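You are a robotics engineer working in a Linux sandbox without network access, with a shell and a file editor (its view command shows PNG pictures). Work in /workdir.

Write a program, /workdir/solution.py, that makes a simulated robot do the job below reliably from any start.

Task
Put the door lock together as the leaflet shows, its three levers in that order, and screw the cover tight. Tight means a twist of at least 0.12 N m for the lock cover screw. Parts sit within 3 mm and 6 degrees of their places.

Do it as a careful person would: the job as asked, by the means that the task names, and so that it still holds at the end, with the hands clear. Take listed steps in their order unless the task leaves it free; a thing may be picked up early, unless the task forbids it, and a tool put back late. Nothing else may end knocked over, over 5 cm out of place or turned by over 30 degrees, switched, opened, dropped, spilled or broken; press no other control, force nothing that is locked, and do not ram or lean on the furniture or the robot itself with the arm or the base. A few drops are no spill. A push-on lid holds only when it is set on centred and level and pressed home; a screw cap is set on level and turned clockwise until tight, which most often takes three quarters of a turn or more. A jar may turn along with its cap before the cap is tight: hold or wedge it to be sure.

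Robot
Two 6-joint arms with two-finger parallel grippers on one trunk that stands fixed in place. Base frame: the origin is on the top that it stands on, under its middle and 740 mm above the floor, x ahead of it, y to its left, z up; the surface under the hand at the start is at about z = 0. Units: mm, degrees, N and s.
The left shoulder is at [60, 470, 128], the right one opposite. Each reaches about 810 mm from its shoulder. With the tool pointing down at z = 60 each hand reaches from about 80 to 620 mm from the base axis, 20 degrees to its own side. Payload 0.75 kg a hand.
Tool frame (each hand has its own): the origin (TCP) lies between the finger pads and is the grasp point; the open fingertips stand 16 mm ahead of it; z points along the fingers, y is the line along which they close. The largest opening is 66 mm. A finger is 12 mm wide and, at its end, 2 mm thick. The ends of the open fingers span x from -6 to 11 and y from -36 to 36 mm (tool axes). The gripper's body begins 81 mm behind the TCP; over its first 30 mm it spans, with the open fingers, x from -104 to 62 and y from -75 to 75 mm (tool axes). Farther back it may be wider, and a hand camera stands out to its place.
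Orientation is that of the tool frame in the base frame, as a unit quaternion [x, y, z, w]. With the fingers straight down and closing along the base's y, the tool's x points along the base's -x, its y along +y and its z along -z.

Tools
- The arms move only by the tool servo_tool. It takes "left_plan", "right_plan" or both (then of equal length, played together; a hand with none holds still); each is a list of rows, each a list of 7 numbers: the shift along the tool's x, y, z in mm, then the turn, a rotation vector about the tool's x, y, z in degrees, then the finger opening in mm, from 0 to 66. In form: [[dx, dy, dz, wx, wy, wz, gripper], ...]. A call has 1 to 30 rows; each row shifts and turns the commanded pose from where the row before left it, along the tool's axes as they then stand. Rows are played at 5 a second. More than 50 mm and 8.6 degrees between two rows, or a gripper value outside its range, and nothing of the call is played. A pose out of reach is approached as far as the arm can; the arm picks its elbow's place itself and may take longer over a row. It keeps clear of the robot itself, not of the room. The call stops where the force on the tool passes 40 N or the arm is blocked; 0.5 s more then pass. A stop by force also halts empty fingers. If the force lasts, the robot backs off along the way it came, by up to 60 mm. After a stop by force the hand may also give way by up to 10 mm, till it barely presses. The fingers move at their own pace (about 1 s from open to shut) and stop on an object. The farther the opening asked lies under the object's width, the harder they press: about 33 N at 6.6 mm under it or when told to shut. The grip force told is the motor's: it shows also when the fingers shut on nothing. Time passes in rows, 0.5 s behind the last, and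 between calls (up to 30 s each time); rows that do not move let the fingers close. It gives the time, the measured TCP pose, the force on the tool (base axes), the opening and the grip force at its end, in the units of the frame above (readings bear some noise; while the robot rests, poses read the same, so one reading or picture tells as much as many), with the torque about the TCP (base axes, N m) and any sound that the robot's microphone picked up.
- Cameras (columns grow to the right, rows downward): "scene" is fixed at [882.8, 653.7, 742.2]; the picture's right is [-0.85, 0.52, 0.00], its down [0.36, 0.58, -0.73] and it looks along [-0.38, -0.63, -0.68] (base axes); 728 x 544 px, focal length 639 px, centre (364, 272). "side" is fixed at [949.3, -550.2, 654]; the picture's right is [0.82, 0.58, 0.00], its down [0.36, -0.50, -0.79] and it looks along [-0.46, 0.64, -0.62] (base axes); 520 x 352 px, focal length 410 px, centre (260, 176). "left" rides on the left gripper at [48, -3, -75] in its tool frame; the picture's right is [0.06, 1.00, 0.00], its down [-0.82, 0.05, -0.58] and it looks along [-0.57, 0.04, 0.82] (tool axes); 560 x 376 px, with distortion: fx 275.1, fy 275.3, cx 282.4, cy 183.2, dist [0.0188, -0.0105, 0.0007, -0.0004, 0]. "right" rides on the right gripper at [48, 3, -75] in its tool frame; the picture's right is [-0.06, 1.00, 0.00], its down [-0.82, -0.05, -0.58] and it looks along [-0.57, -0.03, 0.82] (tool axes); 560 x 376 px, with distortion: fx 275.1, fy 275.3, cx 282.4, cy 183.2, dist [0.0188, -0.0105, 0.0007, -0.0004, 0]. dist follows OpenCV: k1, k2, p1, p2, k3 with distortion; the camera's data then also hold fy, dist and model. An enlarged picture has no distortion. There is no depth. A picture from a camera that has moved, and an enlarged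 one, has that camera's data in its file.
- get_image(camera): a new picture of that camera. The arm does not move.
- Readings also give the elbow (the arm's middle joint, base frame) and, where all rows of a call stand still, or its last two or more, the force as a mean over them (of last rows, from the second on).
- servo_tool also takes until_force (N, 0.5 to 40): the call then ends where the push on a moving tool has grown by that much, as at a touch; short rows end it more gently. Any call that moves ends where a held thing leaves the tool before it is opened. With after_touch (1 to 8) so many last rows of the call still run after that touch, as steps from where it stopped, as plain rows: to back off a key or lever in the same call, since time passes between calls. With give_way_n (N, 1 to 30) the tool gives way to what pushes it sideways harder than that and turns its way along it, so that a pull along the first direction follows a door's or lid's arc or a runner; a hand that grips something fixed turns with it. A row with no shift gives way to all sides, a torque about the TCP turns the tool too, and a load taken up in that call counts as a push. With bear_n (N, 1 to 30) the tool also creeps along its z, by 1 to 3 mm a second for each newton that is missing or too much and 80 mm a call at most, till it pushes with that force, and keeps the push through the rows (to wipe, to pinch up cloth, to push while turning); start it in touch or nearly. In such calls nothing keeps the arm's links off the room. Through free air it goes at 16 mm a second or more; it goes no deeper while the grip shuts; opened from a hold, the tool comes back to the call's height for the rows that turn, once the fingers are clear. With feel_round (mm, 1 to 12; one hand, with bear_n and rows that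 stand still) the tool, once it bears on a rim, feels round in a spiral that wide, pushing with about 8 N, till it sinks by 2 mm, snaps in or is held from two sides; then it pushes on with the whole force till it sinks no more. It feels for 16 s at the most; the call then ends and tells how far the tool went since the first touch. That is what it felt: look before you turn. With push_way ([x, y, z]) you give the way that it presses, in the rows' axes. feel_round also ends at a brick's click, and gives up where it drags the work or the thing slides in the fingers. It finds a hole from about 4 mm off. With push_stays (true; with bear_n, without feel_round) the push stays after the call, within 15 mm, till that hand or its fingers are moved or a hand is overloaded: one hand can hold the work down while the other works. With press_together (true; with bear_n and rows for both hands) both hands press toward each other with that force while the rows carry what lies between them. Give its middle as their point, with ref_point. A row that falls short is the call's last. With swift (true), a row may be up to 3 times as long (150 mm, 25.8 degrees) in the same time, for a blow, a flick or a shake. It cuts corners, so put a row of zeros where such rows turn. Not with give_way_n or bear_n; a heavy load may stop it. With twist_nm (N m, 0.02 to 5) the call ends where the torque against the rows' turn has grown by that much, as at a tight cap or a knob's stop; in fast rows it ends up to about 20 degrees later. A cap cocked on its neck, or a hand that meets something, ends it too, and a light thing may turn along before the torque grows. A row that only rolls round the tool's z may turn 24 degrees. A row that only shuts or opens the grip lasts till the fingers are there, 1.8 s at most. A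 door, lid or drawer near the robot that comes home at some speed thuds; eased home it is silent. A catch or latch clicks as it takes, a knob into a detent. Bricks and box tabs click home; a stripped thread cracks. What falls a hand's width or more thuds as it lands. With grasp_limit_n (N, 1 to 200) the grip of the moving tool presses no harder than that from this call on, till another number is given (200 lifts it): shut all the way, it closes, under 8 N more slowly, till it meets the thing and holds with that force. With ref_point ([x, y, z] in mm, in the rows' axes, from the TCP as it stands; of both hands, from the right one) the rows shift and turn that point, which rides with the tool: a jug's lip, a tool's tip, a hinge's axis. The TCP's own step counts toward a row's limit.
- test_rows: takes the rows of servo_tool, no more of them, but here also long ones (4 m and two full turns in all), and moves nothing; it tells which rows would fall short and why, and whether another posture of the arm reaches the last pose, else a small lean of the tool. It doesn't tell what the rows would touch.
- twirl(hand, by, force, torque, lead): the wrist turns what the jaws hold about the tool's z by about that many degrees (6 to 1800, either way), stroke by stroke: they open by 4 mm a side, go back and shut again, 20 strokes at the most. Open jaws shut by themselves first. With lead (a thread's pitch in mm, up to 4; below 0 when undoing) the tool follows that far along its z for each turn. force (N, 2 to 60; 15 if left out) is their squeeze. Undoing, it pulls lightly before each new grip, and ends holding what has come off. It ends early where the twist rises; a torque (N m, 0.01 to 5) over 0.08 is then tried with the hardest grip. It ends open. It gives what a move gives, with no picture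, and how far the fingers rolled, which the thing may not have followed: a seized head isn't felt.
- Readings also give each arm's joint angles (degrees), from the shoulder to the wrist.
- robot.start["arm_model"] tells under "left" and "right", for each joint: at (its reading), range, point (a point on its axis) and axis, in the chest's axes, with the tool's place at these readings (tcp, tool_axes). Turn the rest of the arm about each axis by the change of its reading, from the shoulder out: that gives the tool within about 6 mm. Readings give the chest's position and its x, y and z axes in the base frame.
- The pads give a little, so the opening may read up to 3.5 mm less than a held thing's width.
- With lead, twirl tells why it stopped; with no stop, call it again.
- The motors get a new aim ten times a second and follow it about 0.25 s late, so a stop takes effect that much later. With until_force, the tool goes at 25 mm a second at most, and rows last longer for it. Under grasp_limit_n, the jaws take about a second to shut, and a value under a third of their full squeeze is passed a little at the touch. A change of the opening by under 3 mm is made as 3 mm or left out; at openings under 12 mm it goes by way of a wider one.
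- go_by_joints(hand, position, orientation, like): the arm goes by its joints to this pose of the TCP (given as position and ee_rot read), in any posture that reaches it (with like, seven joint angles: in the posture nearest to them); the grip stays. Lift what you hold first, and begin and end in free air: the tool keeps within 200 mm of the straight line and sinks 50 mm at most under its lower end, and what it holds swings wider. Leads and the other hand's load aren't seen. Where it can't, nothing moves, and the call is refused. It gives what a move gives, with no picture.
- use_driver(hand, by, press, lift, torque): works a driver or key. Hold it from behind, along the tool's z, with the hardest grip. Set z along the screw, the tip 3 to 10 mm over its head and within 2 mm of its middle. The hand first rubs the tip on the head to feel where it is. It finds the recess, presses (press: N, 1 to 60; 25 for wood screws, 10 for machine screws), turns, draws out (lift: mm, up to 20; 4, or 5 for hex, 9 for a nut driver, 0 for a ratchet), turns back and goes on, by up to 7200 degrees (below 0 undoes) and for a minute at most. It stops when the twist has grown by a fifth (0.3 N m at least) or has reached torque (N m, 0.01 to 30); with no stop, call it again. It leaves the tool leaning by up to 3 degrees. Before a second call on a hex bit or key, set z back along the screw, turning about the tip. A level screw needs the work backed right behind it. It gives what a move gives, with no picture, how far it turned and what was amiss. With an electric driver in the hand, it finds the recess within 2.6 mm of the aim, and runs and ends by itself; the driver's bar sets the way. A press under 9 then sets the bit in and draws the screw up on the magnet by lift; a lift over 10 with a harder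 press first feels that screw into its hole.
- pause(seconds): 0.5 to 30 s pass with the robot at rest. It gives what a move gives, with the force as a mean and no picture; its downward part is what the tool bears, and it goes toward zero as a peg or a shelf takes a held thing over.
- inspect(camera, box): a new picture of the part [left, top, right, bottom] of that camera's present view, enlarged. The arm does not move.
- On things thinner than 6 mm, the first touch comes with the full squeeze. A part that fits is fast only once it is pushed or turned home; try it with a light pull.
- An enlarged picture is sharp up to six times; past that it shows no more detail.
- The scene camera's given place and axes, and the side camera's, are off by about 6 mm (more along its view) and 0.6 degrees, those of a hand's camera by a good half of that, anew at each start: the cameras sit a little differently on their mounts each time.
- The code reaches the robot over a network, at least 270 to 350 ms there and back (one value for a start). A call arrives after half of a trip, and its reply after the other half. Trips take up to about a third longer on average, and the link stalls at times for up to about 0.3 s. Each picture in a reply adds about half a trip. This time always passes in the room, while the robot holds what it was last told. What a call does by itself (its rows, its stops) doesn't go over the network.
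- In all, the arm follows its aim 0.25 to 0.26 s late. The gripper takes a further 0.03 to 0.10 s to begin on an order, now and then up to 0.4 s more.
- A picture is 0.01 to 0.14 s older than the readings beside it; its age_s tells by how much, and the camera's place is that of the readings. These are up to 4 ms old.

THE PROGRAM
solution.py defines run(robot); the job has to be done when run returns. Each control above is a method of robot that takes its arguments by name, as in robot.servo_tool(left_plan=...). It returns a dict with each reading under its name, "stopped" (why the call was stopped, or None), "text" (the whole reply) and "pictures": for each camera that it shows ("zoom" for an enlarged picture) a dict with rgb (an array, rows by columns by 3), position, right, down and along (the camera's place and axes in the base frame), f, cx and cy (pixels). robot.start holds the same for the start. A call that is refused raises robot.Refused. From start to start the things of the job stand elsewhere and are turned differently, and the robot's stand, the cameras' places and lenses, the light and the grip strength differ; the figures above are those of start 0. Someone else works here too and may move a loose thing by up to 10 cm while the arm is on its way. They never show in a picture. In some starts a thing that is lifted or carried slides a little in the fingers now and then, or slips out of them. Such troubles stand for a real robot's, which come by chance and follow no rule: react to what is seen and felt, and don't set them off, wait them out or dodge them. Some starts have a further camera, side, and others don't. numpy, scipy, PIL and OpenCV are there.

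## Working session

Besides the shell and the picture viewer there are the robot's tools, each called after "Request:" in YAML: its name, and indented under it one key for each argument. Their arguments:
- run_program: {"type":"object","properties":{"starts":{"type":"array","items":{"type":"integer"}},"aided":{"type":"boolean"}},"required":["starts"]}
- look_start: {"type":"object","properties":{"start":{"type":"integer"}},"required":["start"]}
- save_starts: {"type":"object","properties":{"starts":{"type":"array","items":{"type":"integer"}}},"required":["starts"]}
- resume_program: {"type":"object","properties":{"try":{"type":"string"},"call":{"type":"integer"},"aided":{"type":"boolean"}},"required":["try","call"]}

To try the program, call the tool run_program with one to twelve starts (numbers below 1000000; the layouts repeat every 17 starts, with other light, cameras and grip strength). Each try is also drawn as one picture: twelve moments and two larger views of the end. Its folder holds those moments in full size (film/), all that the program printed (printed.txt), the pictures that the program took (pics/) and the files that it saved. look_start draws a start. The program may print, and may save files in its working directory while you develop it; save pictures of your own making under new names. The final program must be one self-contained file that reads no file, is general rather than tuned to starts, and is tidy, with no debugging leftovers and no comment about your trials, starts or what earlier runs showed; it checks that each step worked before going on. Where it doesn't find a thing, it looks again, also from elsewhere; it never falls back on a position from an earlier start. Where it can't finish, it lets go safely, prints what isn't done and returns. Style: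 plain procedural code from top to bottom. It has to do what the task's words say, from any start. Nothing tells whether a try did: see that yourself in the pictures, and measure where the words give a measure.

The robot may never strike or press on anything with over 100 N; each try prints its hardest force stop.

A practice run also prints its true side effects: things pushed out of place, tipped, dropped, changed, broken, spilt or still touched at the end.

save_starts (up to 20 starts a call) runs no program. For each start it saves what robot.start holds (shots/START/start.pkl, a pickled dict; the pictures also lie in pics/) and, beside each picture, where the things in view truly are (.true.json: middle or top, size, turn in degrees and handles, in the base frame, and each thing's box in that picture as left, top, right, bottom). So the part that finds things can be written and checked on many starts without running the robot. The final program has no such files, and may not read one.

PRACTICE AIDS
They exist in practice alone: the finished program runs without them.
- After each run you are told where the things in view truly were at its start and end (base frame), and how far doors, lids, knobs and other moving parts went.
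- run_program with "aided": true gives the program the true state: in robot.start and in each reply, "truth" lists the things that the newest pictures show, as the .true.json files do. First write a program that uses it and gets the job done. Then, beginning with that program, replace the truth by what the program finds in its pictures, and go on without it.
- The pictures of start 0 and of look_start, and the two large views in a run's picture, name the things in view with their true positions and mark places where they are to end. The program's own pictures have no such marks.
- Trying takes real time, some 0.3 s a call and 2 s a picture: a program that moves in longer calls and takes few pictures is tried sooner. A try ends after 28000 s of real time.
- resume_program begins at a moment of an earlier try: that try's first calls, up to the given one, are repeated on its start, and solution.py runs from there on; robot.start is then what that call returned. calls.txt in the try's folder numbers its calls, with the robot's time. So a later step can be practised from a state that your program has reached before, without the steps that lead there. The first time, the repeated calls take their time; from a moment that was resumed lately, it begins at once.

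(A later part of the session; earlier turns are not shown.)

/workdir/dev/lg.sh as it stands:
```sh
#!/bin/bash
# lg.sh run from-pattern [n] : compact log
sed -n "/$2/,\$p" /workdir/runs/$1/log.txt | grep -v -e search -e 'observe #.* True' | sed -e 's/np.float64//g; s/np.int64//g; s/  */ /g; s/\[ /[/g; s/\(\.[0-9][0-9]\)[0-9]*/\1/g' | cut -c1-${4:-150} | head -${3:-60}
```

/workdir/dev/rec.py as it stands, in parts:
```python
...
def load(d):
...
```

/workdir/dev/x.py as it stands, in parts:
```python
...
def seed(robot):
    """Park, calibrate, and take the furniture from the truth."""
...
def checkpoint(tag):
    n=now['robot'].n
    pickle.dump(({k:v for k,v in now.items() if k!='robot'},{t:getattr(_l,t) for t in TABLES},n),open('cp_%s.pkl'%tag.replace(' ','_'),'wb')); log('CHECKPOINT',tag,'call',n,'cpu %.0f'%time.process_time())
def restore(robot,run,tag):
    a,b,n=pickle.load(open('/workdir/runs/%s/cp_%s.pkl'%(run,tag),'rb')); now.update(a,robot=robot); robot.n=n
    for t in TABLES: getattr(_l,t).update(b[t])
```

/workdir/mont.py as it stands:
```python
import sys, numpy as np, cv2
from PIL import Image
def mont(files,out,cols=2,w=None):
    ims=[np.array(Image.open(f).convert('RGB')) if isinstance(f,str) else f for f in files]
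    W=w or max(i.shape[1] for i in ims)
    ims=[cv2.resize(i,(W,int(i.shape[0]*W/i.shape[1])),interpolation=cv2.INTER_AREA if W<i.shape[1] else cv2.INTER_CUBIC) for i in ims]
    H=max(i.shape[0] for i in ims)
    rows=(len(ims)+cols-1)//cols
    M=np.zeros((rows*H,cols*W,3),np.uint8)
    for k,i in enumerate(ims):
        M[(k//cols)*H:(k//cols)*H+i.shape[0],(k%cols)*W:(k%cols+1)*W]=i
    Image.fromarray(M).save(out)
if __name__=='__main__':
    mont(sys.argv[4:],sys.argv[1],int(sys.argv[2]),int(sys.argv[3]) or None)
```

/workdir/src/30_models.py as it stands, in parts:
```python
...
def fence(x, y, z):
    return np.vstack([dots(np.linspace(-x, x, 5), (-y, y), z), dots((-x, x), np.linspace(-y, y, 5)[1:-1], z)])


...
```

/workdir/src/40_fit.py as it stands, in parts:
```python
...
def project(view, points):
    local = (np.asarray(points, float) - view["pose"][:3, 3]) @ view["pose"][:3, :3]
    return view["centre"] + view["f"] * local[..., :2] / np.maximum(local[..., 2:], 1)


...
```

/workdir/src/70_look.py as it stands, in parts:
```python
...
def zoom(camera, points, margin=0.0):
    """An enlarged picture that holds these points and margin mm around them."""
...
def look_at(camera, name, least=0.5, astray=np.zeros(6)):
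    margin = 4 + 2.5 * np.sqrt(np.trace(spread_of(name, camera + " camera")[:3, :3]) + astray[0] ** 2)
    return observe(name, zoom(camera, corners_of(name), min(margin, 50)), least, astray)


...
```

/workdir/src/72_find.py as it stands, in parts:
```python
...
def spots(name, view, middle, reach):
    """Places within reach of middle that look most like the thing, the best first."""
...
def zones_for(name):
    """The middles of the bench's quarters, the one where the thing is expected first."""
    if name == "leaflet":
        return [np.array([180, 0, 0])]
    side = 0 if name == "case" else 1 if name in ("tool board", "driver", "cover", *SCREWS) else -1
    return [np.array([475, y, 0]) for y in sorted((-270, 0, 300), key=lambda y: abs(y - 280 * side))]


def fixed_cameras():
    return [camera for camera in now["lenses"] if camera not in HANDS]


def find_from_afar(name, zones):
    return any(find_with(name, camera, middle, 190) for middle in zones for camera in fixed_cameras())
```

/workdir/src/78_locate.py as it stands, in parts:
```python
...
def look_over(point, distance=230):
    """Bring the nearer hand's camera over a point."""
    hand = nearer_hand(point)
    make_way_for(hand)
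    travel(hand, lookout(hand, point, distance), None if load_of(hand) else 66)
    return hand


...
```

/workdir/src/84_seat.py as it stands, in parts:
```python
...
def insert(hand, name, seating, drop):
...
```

Request:
run_program:
  starts: [0,6]
  aided: true

```text
start 0: the program ran to its end; ended at 285 s after 222 calls; force stops 0; side effects: none; picture: runs/015_start0/film.png
truly, at the start (base frame, mm): rim lock case middle [482.0, 22.0, 25.0], turned -151.0 degrees; latch bolt middle [326.0, -237.0, 14.0], turned 140.0 degrees; latch spring middle [382.0, -165.0, 14.0], turned 77.0 degrees; spindle follower middle [405.0, -319.0, 17.0], turned -101.0 degrees; dead bolt middle [430.0, -220.0, 25.0], turned 90.0 degrees; brass lock lever middle [530.0, -272.0, 19.0], turned 90.0 degrees; blued lock lever middle [485.0, -272.0, 19.0], turned 90.0 degrees; copper lock lever middle [575.0, -272.0, 19.0], turned 90.0 degrees; lock cover middle [500.0, 390.0, 19.0], turned -101.0 degrees; lock cover screw middle [483.0, 269.0, 13.0], turned 119.0 degrees; lock cover screw middle [458.0, 172.0, 4.0], turned 117.0 degrees; lock leaflet middle [179.0, 97.0, 133.0], turned 91.0 degrees; short screwdriver middle [380.0, 346.0, 57.0], turned -78.0 degrees; lock cover board middle [461.0, 299.0, 23.0], turned 97.0 degrees; lock parts board middle [470.0, -220.0, 9.0], turned 90.0 degrees
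truly, at the end (base frame, mm): rim lock case middle [384.0, 99.0, 25.0], turned -174.0 degrees; latch bolt middle [326.0, -237.0, 14.0], turned 140.0 degrees; latch spring middle [382.0, -165.0, 14.0], turned 77.0 degrees; spindle follower middle [405.0, -319.0, 17.0], turned -101.0 degrees; dead bolt middle [430.0, -220.0, 25.0], turned 90.0 degrees; brass lock lever middle [530.0, -272.0, 19.0], turned 90.0 degrees; blued lock lever middle [485.0, -272.0, 19.0], turned 90.0 degrees; copper lock lever middle [575.0, -272.0, 19.0], turned 90.0 degrees; lock cover middle [384.0, 100.0, 51.0], turned -175.0 degrees; lock cover screw middle [483.0, 269.0, 13.0], turned 119.0 degrees; lock cover screw middle [456.0, 181.0, 4.0], turned 131.0 degrees; short screwdriver middle [380.0, 346.0, 57.0], turned -78.0 degrees; lock cover board middle [461.0, 299.0, 23.0], turned 97.0 degrees; laser level middle [230.0, 870.0, 95.0], turned -90.0 degrees; lock parts board middle [470.0, -220.0, 9.0], turned 90.0 degrees

start 6: the program ran to its end; ended at 534 s after 469 calls; force stops 0; side effects: none; picture: runs/015_start6/film.png
truly, at the start (base frame, mm): rim lock case middle [508.0, 24.0, 25.0], turned -168.0 degrees; latch bolt middle [329.0, -244.0, 16.0], turned -160.0 degrees; latch spring middle [539.0, -228.0, 14.0], turned 97.0 degrees; spindle follower middle [528.0, -152.0, 17.0], turned -92.0 degrees; dead bolt middle [401.0, -149.0, 17.0], turned 129.0 degrees; brass lock lever middle [522.0, -293.0, 19.0], turned 73.0 degrees; blued lock lever middle [479.0, -280.0, 19.0], turned 73.0 degrees; copper lock lever middle [565.0, -306.0, 19.0], turned 73.0 degrees; lock cover middle [537.0, 288.0, 24.0], turned 92.0 degrees; lock cover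 screw middle [595.0, 173.0, 4.0], turned -160.0 degrees; lock cover screw middle [464.0, 365.0, 13.0], turned 82.0 degrees; lock leaflet middle [192.0, 141.0, 133.0], turned 93.0 degrees; short screwdriver middle [401.0, 341.0, 57.0], turned -83.0 degrees; lock cover board middle [477.0, 287.0, 23.0], turned 92.0 degrees
truly, at the end (base frame, mm): rim lock case middle [392.0, 96.0, 25.0], turned -177.0 degrees; latch bolt middle [329.0, -244.0, 16.0], turned -160.0 degrees; latch spring middle [539.0, -228.0, 14.0], turned 97.0 degrees; spindle follower middle [528.0, -152.0, 17.0], turned -92.0 degrees; dead bolt middle [401.0, -149.0, 17.0], turned 129.0 degrees; brass lock lever middle [522.0, -293.0, 19.0], turned 73.0 degrees; blued lock lever middle [479.0, -280.0, 19.0], turned 73.0 degrees; copper lock lever middle [565.0, -306.0, 19.0], turned 73.0 degrees; lock cover middle [391.0, 96.0, 51.0], turned -177.0 degrees; lock cover screw middle [423.0, 496.0, 4.0], turned -150.0 degrees; lock cover screw middle [464.0, 365.0, 13.0], turned 82.0 degrees; short screwdriver middle [401.0, 341.0, 57.0], turned -83.0 degrees; laser level middle [230.0, 870.0, 95.0], turned -90.0 degrees; lock cover board middle [477.0, 287.0, 23.0], turned 92.0 degrees; lock parts board middle [479.0, -226.0, 9.0], turned 73.0 degrees
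```

```bash
cd /workdir; dev/lg.sh 015_start0 '' 200 150 | grep -v -e 'saw' -e settle -e sink | head -90
```

```text
sed: -e expression #1, char 0: no previous regular expression
```

```bash
cd /workdir && dev/lg.sh 015_start6 '==== first' 400 150 | grep -v -e 'saw case' -e 'saw cover' -e settle | head -120
```

```text
 207.7 ==== first screw
 207.7 best_grip left first screw (inf, 0, 66) lean 75 [0. 0. 11.3]
 207.7 best_grip left first screw ((6.00), (689), 24) lean 21 [0.26 -1.47 11.96]
 223.5 saw first screw left step [-5.63 -2.36 -7.14 1.18 -0.32 -0.23] surprise 4 support 0.58
 227.3 saw first screw left step [-0.38 -0.23 -0.65 0.66 0.14 0.04] surprise 1 support 0.48
 236.3 grasp left [588.79 170.94 3.15] F [2.1 -1.9 0.7] M [-0.05 -0.01 0.08] w 7.8 29.3 None
 238.3 saw first screw left step [-0.53 -0.41 1.23 -0.89 -5.57 -0.3 ] surprise 2 support 0.54
 238.3 seat_plan first screw cost inf drop 0.0 lean 94
 238.3 put_plan first screw cost 5.43 [418.24 506.56 2.67 12.56 76. ]
 238.3 PUT DOWN first screw [418.24 506.56 2.67 12.56 76. ]
 254.9 LOCATE first screw [414.42 506.36 2.83]
 267.6 saw first screw side step [0. 0. 0. 0. 0. 0.] surprise 0 support 0.60
 267.6 ENTER #45 first screw side [432.15 470.59 13.99 -153.12 120.83]
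 267.6 best_grip left first screw (inf, 0, 66) lean 121 [0. 0. 11.3]
 267.6 best_grip left first screw ((5.72), (627), 24) lean 25 [-0. -1.49 11.96]
 292.6 observe #46 first screw left False share 0.27 len 328
 292.6 !! fit_part the first screw is not where it was
 297.8 LOCATE first screw [432.15 470.59 13.99]
 521.5 !! locate the first screw is nowhere to be seen
 521.5 !! fit_part the first screw is nowhere to be seen
 521.5 TROUBLE first screw: the first screw is nowhere to be seen
```

```bash
cd /workdir && dev/lg.sh 015_start0 '.' 300 150 | grep -v -e 'saw' -e settle -e sink | head -70; grep search runs/015_start6/log.txt | sed -n '/^ 25[0-9]/,$p' | head -24 | cut -c1-140
```

```text
 19.4 ENTER #1 case scene [488.94 28.29 -0.06 -150.25 0.01]
 19.4 ENTER #2 parts board side [468.08 -224.14 -0.01 90.26 0.01]
 19.4 ENTER #3 tool board scene [470.94 302.7 -0.01 96.85 0.01]
 19.4 ENTER #4 leaflet scene [177.04 193.64 -0.09 91.73 0.02]
 19.4 ENTER #5 driver scene [387.43 352.24 10.41 19.74 1.66]
 19.4 ENTER #6 cover scene [504.74 389.64 6.78 -100.96 8.55]
 19.4 ENTER #7 copper lever scene [580.32 -263.99 13.92 89.43 2.69]
 19.4 ENTER #8 blued lever scene [491.89 -261.96 14.64 89.29 2.96]
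 19.4 ENTER #9 brass lever scene [536.45 -261.99 15.07 89.48 2.53]
 19.4 ENTER #10 dead bolt scene [436.95 -211.31 13.79 89.57 1.25]
 19.4 ENTER #11 latch scene [333.78 -228.53 6.68 137.76 10.48]
 19.4 ENTER #12 follower scene [414.04 -305.38 7.99 79.25 1.39]
 19.4 ENTER #13 spring scene [390.57 -154.86 12.59 75.86 177.78]
 19.4 ENTER #14 first screw scene [493.49 279.61 10.87 -17.59 75.73]
 19.4 ENTER #15 second screw side [480.93 251.84 20.26 -169.01 122.78]
 100.2 CHECKPOINT survey call 110 cpu 27
 100.2 ==== cover
 100.2 best_grip left case (inf, 0, 66) lean 40 [-55.43 -45.5 36.94]
 100.2 best_grip right case ((1.93), (205), 18) lean 20 [-2.39 45.5 33.42]
 100.2 DRAG right case [483.74 26.67 -149.69] -> [383.74 98.67 -173.69] 10
 127.4 grasp right [505.85 -15.57 32.5 ] F [-0.9 1.2 2.9] M [-0.03 0.05 -0.12] w 2.8 33.0 None
 129.4 drag step [-13.71 -1.95 -7.42] case [472.42 23.59 -157.34] F [11. 5.2 -0.8]
 131.9 drag step [-24.72 18.13 1.18] case [447.58 41.48 -156.15] F [-1.2 -3.8 -5.9]
 134.6 drag step [-18.53 1.58 -5.61] case [431.34 46.92 -161.79] F [7.1 1.8 -3.3]
 137.4 drag step [-22.9 13.72 -6.05] case [416.27 59.11 -168.15] F [-1. -9.6 -0.8]
 140.2 drag step [-24.02 22.08 -6.11] case [397.89 82.25 -174.36] F [0.6 -8.7 -1.2]
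 142.7 drag step [-13.21 16.12 0. ] case [383.23 100.42 -174.06] F [-0.2 -9.6 -1.2]
 148.3 DRAGGED [383.51 98.94 -173.79]
 155.7 best_grip left cover ((0.01), (101), 37) lean 9 [2. 2. 5.]
 166.5 grasp left [498.94 388.33 17.84] F [0.2 -0.2 3.7] M [0.05 0.16 0. ] w 20.8 33.1 None
 168.6 seat_plan cover cost 0.00 drop 0.0 lean 0
 172.9 at seat cover [0.4 1.56 19.08 -0.4 -0.43 0.03]
 175.5 at seat cover [-0.73 -1.28 8.57 -0.01 -0.24 -0.09]
 192.6 at seat cover [-0.14 -0.45 4.32 -0.64 -0.19 -2.06]
 195.2 at seat cover [1.07 -2.57 9.82 1.03 0.07 -5.41]
 206.5 at seat cover [-0.46 -0.36 0.83 0.16 0.23 -0.36]
 214.0 REVIEW cover True [0.04 -0.52 -0.39 0.46 -0.12 -0.27]
 214.0 CHECKPOINT cover call 187 cpu 41
 214.0 ==== first screw
 214.0 best_grip left first screw (inf, 0, 66) lean 75 [0. 0. 11.3]
 214.0 best_grip left first screw (inf, 0, 66) lean 75 [0. 0. 11.3]
 214.0 best_grip left first screw (inf, 0, 66) lean 75 [0. 0. 11.3]
 214.0 best_grip left first screw (inf, 0, 66) lean 75 [0. 0. 11.3]
 214.0 !! fit_part the left hand finds no grip on the first screw
 214.0 LOCATE first screw [485.13 278.05 13.78]
 239.1 ENTER #43 first screw left [461.3 183.1 6.69 -91.19 75.83]
 239.1 best_grip left first screw (inf, 0, 66) lean 76 [0. 0. 11.3]
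 239.1 best_grip left first screw (inf, 0, 66) lean 76 [0. 0. 11.3]
 239.1 best_grip left first screw (inf, 0, 66) lean 76 [0. 0. 11.3]
 239.1 best_grip left first screw (inf, 0, 66) lean 76 [0. 0. 11.3]
 239.1 !! fit_part the left hand finds no grip on the first screw
 239.1 LOCATE first screw [461.3 183.1 6.69]
 279.1 ENTER #44 first screw scene [483.97 276.86 11.64 -17.47 74.93]
 279.1 best_grip left first screw (inf, 0, 66) lean 75 [0. 0. 11.3]
 279.1 best_grip left first screw (inf, 0, 66) lean 75 [0. 0. 11.3]
 279.1 best_grip left first screw (inf, 0, 66) lean 75 [0. 0. 11.3]
 279.1 best_grip left first screw (inf, 0, 66) lean 75 [0. 0. 11.3]
 279.1 !! fit_part the left hand finds no grip on the first screw
 279.1 TROUBLE first screw: the left hand finds no grip on the first screw
 258.7     search first screw left [388. 629.] 2 score 0.18 [380.2  634.02   3.03  82.21  76.67]
 258.7     search first screw left [372. 629.] 2 score 0.23 [367.76 634.46   2.42  82.8   79.17]
 258.7     search first screw left [406. 629.] 2 score 0.09 [410.3  631.12  14.12   8.82 177.46]
 258.7     search first screw left [407. 497.] 2 score 0.40 [410.52 507.23   1.66  18.69  75.16]
 258.7     search first screw left [539. 629.] 2 score 0.20 [540.26 633.78   1.62  68.58  60.89]
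 258.7     search first screw left [419. 625.] 2 score 0.11 [420.11 634.17   1.83 -79.78  75.73]
 258.7     search first screw left [330. 630.] 2 score 0.21 [336.7  634.74   1.5  -85.28  81.85]
 258.7     search first screw left [358. 630.] 2 score 0.09 [360.41 640.22   2.14  -2.4   75.86]
 258.7     search first screw left [365. 400.] 2 score 0.11 [358.81 407.11   1.82   2.18  82.05]
 258.7     search first screw left [446. 406.] 2 score 0.09 [452.88 410.4    2.82   6.77  78.82]
 258.7     search first screw left [407. 497.] 6 score 0.28 [408.69 505.56  10.67  29.14 128.87]
 258.7     search first screw left [372. 629.] 6 score 0.26 [374.2  638.19  10.83   4.92 120.02]
 258.7     search first screw left [330. 630.] 6 score 0.25 [337.51 632.74   4.94 -89.62  88.81]
 267.6     search first screw scene [287. 346.] 2 score 0.23 [270.78 348.53   2.67  14.91  84.7 ]
 267.6     search first screw scene [435. 494.] 2 score 0.41 [408.53 495.75   2.97  84.59  86.59]
 267.6     search first screw scene [423. 376.] 2 score 0.07 [ 425.88  365.45   12.6  -173.63   93.92]
 267.6     search first screw scene [568. 348.] 2 score 0.10 [568.72 350.06  18.15   6.21  79.92]
 267.6     search first screw scene [386. 365.] 2 score 0.03 [422.45 374.53  58.7  -43.33 169.7 ]
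 267.6     search first screw scene [338. 365.] 2 score 0.10 [ 375.67  365.11   47.01 -179.17   88.02]
 267.6     search first screw scene [568. 337.] 2 score 0.08 [563.69 348.73  19.1   15.82  73.69]
 267.6     search first screw scene [602. 402.] 2 score 0.11 [603.1  397.98  10.49  90.2   76.26]
 267.6     search first screw scene [387. 318.] 2 score 0.05 [422.93 335.77  46.25   7.92  86.29]
 267.6     search first screw scene [287. 361.] 2 score 0.17 [270.73 350.26   2.32 165.32  77.02]
 267.6     search first screw scene [435. 494.] 6 score 0.35 [426.45 494.68  13.69 -92.76 147.22]
```

View /workdir/runs/015_start6/film.png

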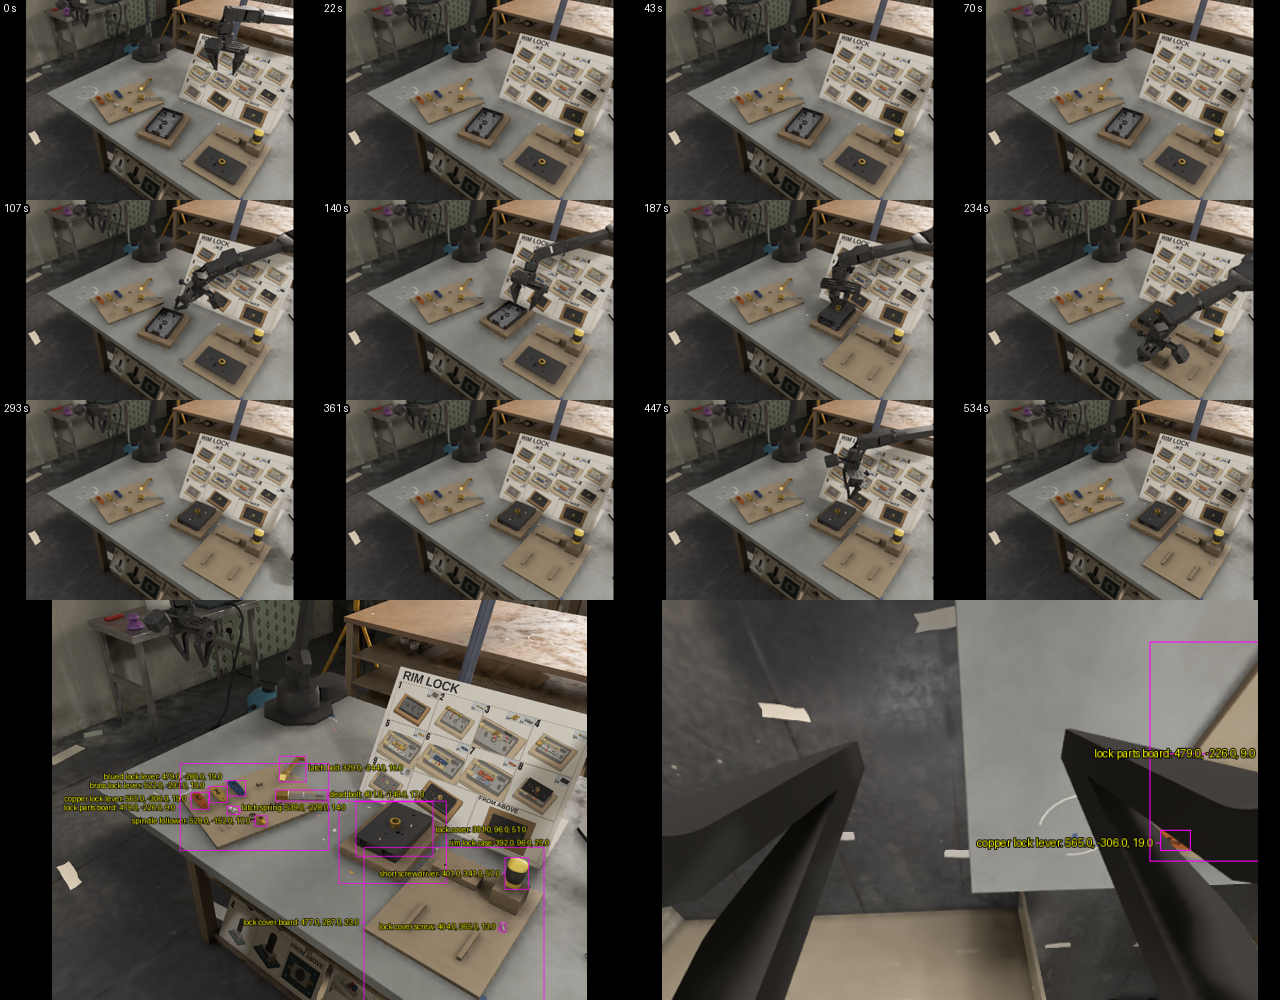

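```bash
cd /workdir && grep -n 'observe.*screw' runs/015_start6/log.txt | head; cd runs/015_start6; ls pics | wc -l; python - <<'E'
import sys; sys.path.insert(0,'/workdir/dev')
from load import *
L=rec.load('.')
for i,(n,k,r,t) in enumerate(L):
    if n=='inspect' and 222<r['time_s']<262: print(i,r['time_s'],k,r['pictures']['zoom']['file'])
E
```

```text
192: 223.5   observe #42 first screw left True 
195: 227.3   observe #43 first screw left True 
199: 238.3   observe #44 first screw left True 
248: 292.6   observe #46 first screw left False share 0.27 len 328
732Traceback (most recent call last):
  File "<stdin>", line 5, in <module>
KeyError: 'time_s'
```

```bash
cd /workdir/runs/015_start6; python - <<'E'
import sys; sys.path.insert(0,'/workdir/dev')
from load import *
L=rec.load('.'); t=0; F=[]
for i,(n,k,r,_) in enumerate(L):
    t=r.get('time_s',t)
    if n=='inspect' and 222<t<262: F.append(r['pictures']['zoom']['file'])
from PIL import Image
ims=[np.array(Image.open(f).convert('RGB')) for f in ['v042.jpg','v043.jpg','v044.jpg',F[1],F[2],F[3],F[7],'../015_start0/v043.jpg','../015_start0/v015.jpg']]
mont(ims,'/workdir/m1.png',3,520)
E
```

```text
(no output)
```

View /workdir/m1.png

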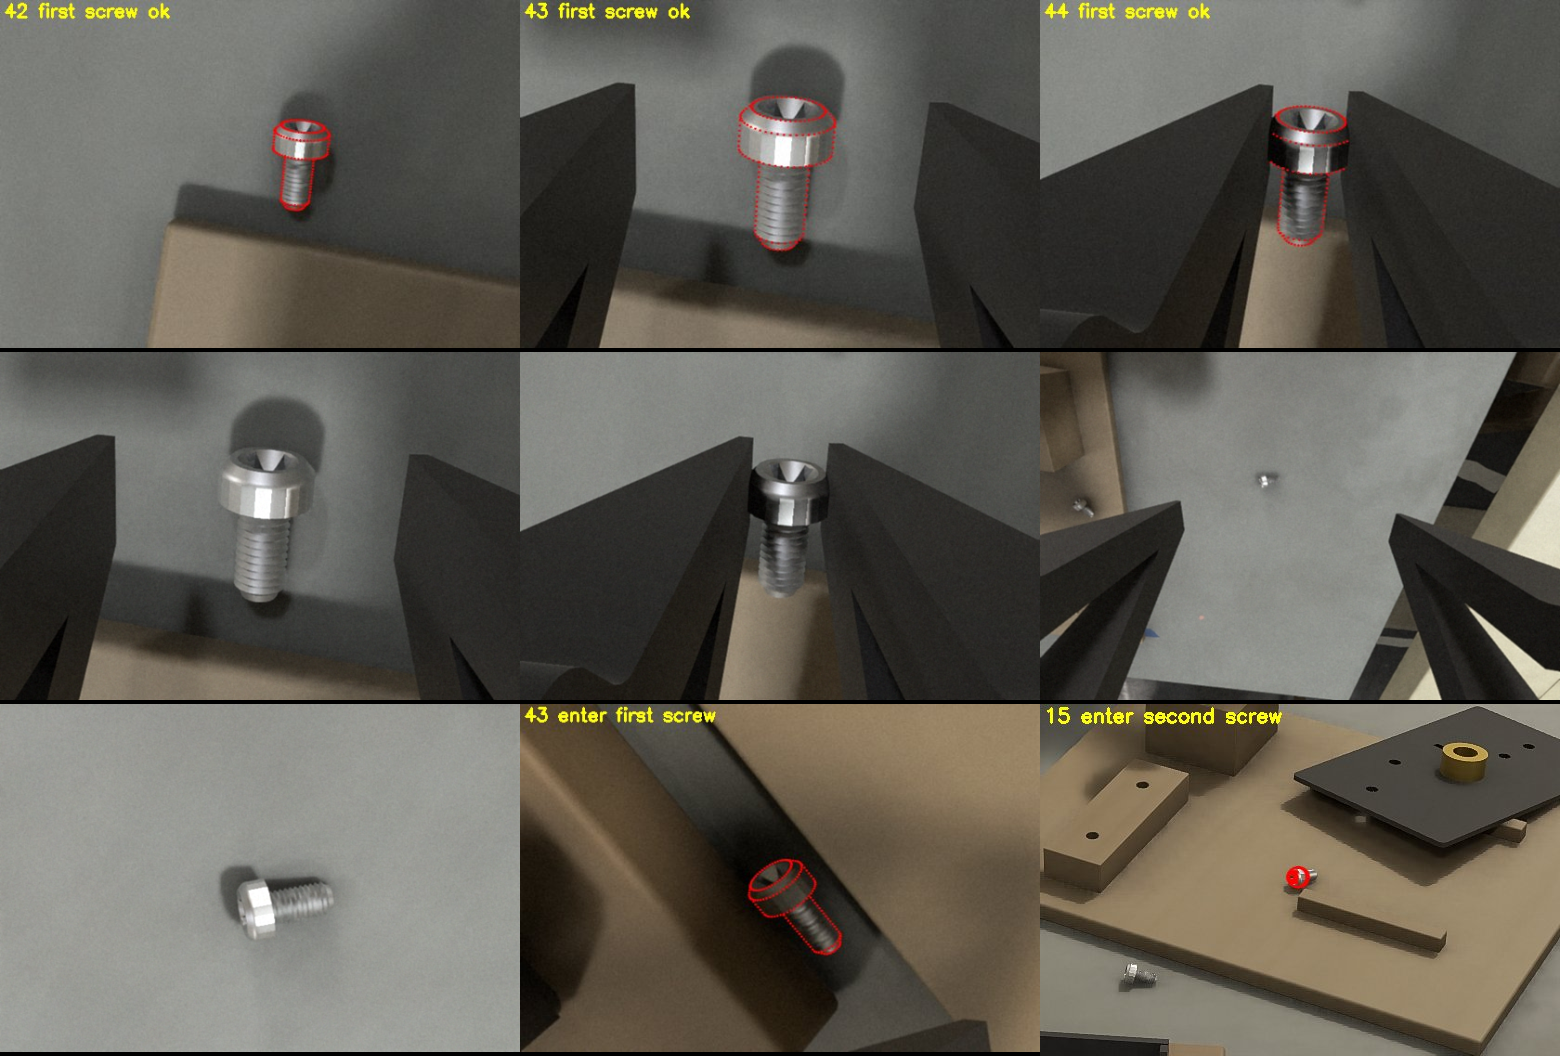

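```bash
cd /workdir/runs/; python ../mont.py ../m1.png 3 520 015_start0/v004.jpg 015_start6/v004.jpg 015_start0/v005.jpg 015_start6/v005.jpg 015_start0/v022.jpg 015_start0/v016.jpg; grep -h -e 'ENTER #[45] ' 015_start*/log.txt; python - <<'E'
import json
for t in json.load(open('/workdir/shots/0/pics/000_scene.true.json'))['things']:
    if 'leaf' in t['name'] or 'driver' in t['name']: print(t)
E
```

```text
  19.4 ENTER #4 leaflet scene [177.04 193.64  -0.09  91.73   0.02]
  19.4 ENTER #5 driver scene [387.43 352.24  10.41  19.74   1.66]
  17.1 ENTER #4 leaflet scene [175.44 138.36  -0.02  93.36   0.01]
  17.1 ENTER #5 driver scene [388.96 342.17  10.68  12.43   2.09]
{'name': 'lock leaflet', 'centre': [179.0, 97.0, 133.0], 'size': [420.0, 193.0, 265.0], 'yaw': 91.0, 'tilt': 0, 'foot_top_z': [0.0, 265.0], 'box': [422, 78, 718, 361]}
{'name': 'short screwdriver', 'centre': [380.0, 346.0, 57.0], 'size': [95.0, 36.0, 33.0], 'yaw': -78.0, 'tilt': 83, 'foot_top_z': [8.0, 107.0], 'handles': [[380.0, 349.0, 83.0]], 'box': [552, 358, 584, 398]}
```

View /workdir/m1.png

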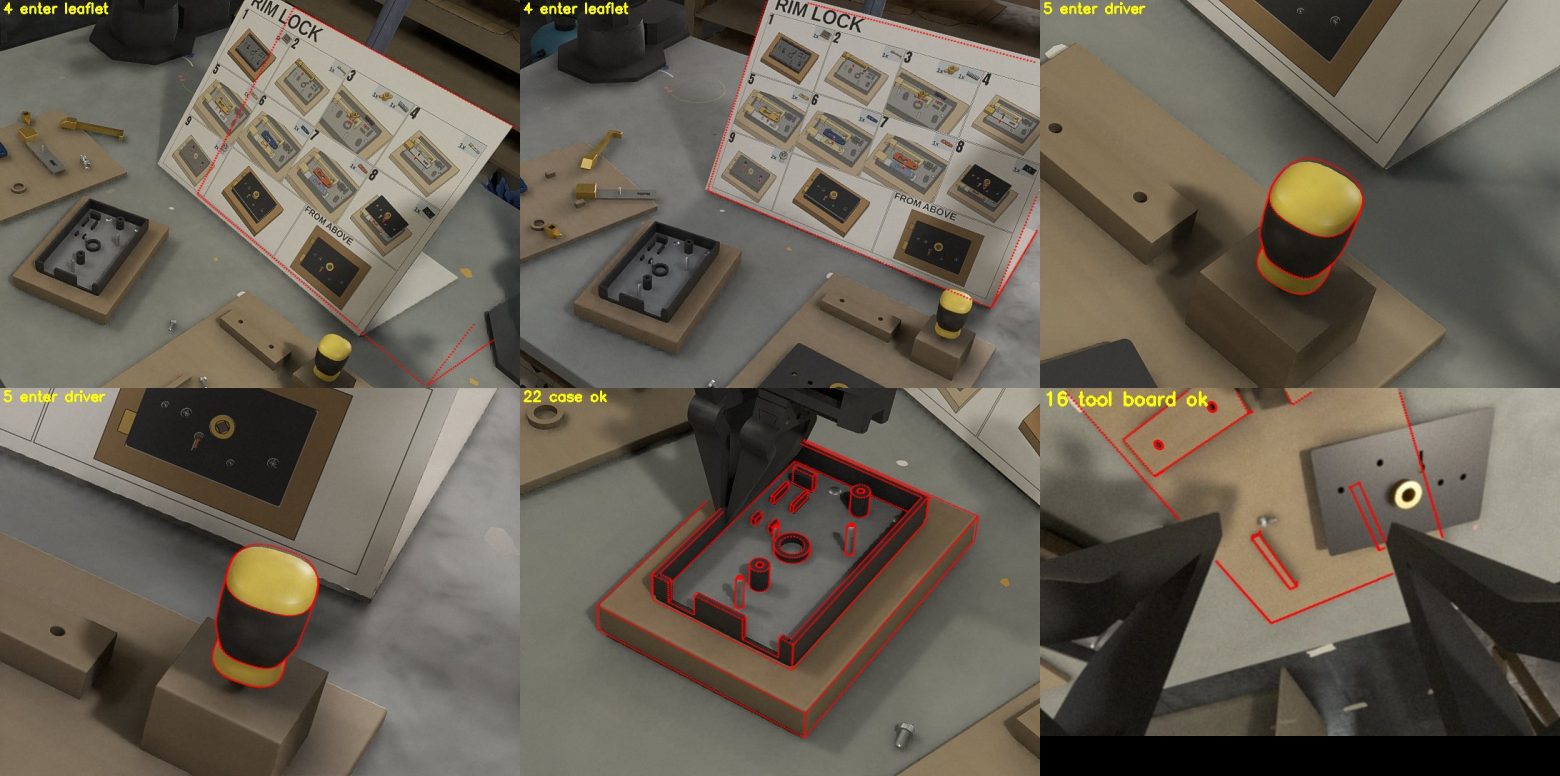

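```bash
cd /workdir
cat > solution.py <<'E'
import sys; sys.path.insert(0,'/workdir/dev')
from x import *
import x
def run(robot):
    robot=rec.Rec(robot); truth=seed(robot); D=[]
    find_from_afar('cover',zones_for('cover')[:1])
    def put(kind,view,point,true=None):
        D.append(dict(kind=kind,view={k:v for k,v in view.items() if k not in ('tone','blinds')},point=point,true=true,state=dict(state),carrier=dict(carrier),joints=dict(joints),reading={k:v for k,v in now['reading'].items() if k not in ('pictures','truth')}))
    screws=[np.array(t['centre'],float) for t in truth if t['name']=='lock cover screw']
    def scan(cam,middle,reach,n):
        wide=zoom(cam,np.r_[middle[:2],13]+fence(reach,reach,0),5); put('wide',wide,(middle,reach),screws)
        pts=spots('first screw',wide,middle,reach)
        pts=[p for p in pts if min(norm(project(wide,p)-project(wide,s))*norm(wide['pose'][:3,3]-p)/wide['f'] for s in screws)>14][:n]
        for p in pts: put('close',zoom(cam,p,26),p)
        for s in screws:
            if norm(s[:2]-middle[:2],np.inf)<reach: put('close',zoom(cam,s,26),s,s)
    for cam in fixed_cameras():
        put('leaflet',zoom(cam,box(80,280,-350,400,0,265)),None,[t for t in truth if 'leaflet' in t['name']])
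        scan(cam,zones_for('first screw')[0],190,4)
    for s in screws:
        p=s+(25,-20,0); h=look_over(p); look_at(h,'tool board',.36); scan(h,p,125,3)
    pickle.dump((D,{k:v for k,v in now.items() if k!='robot'},shoulder),open('data.pkl','wb'))
E
```

```text
(no output)
```

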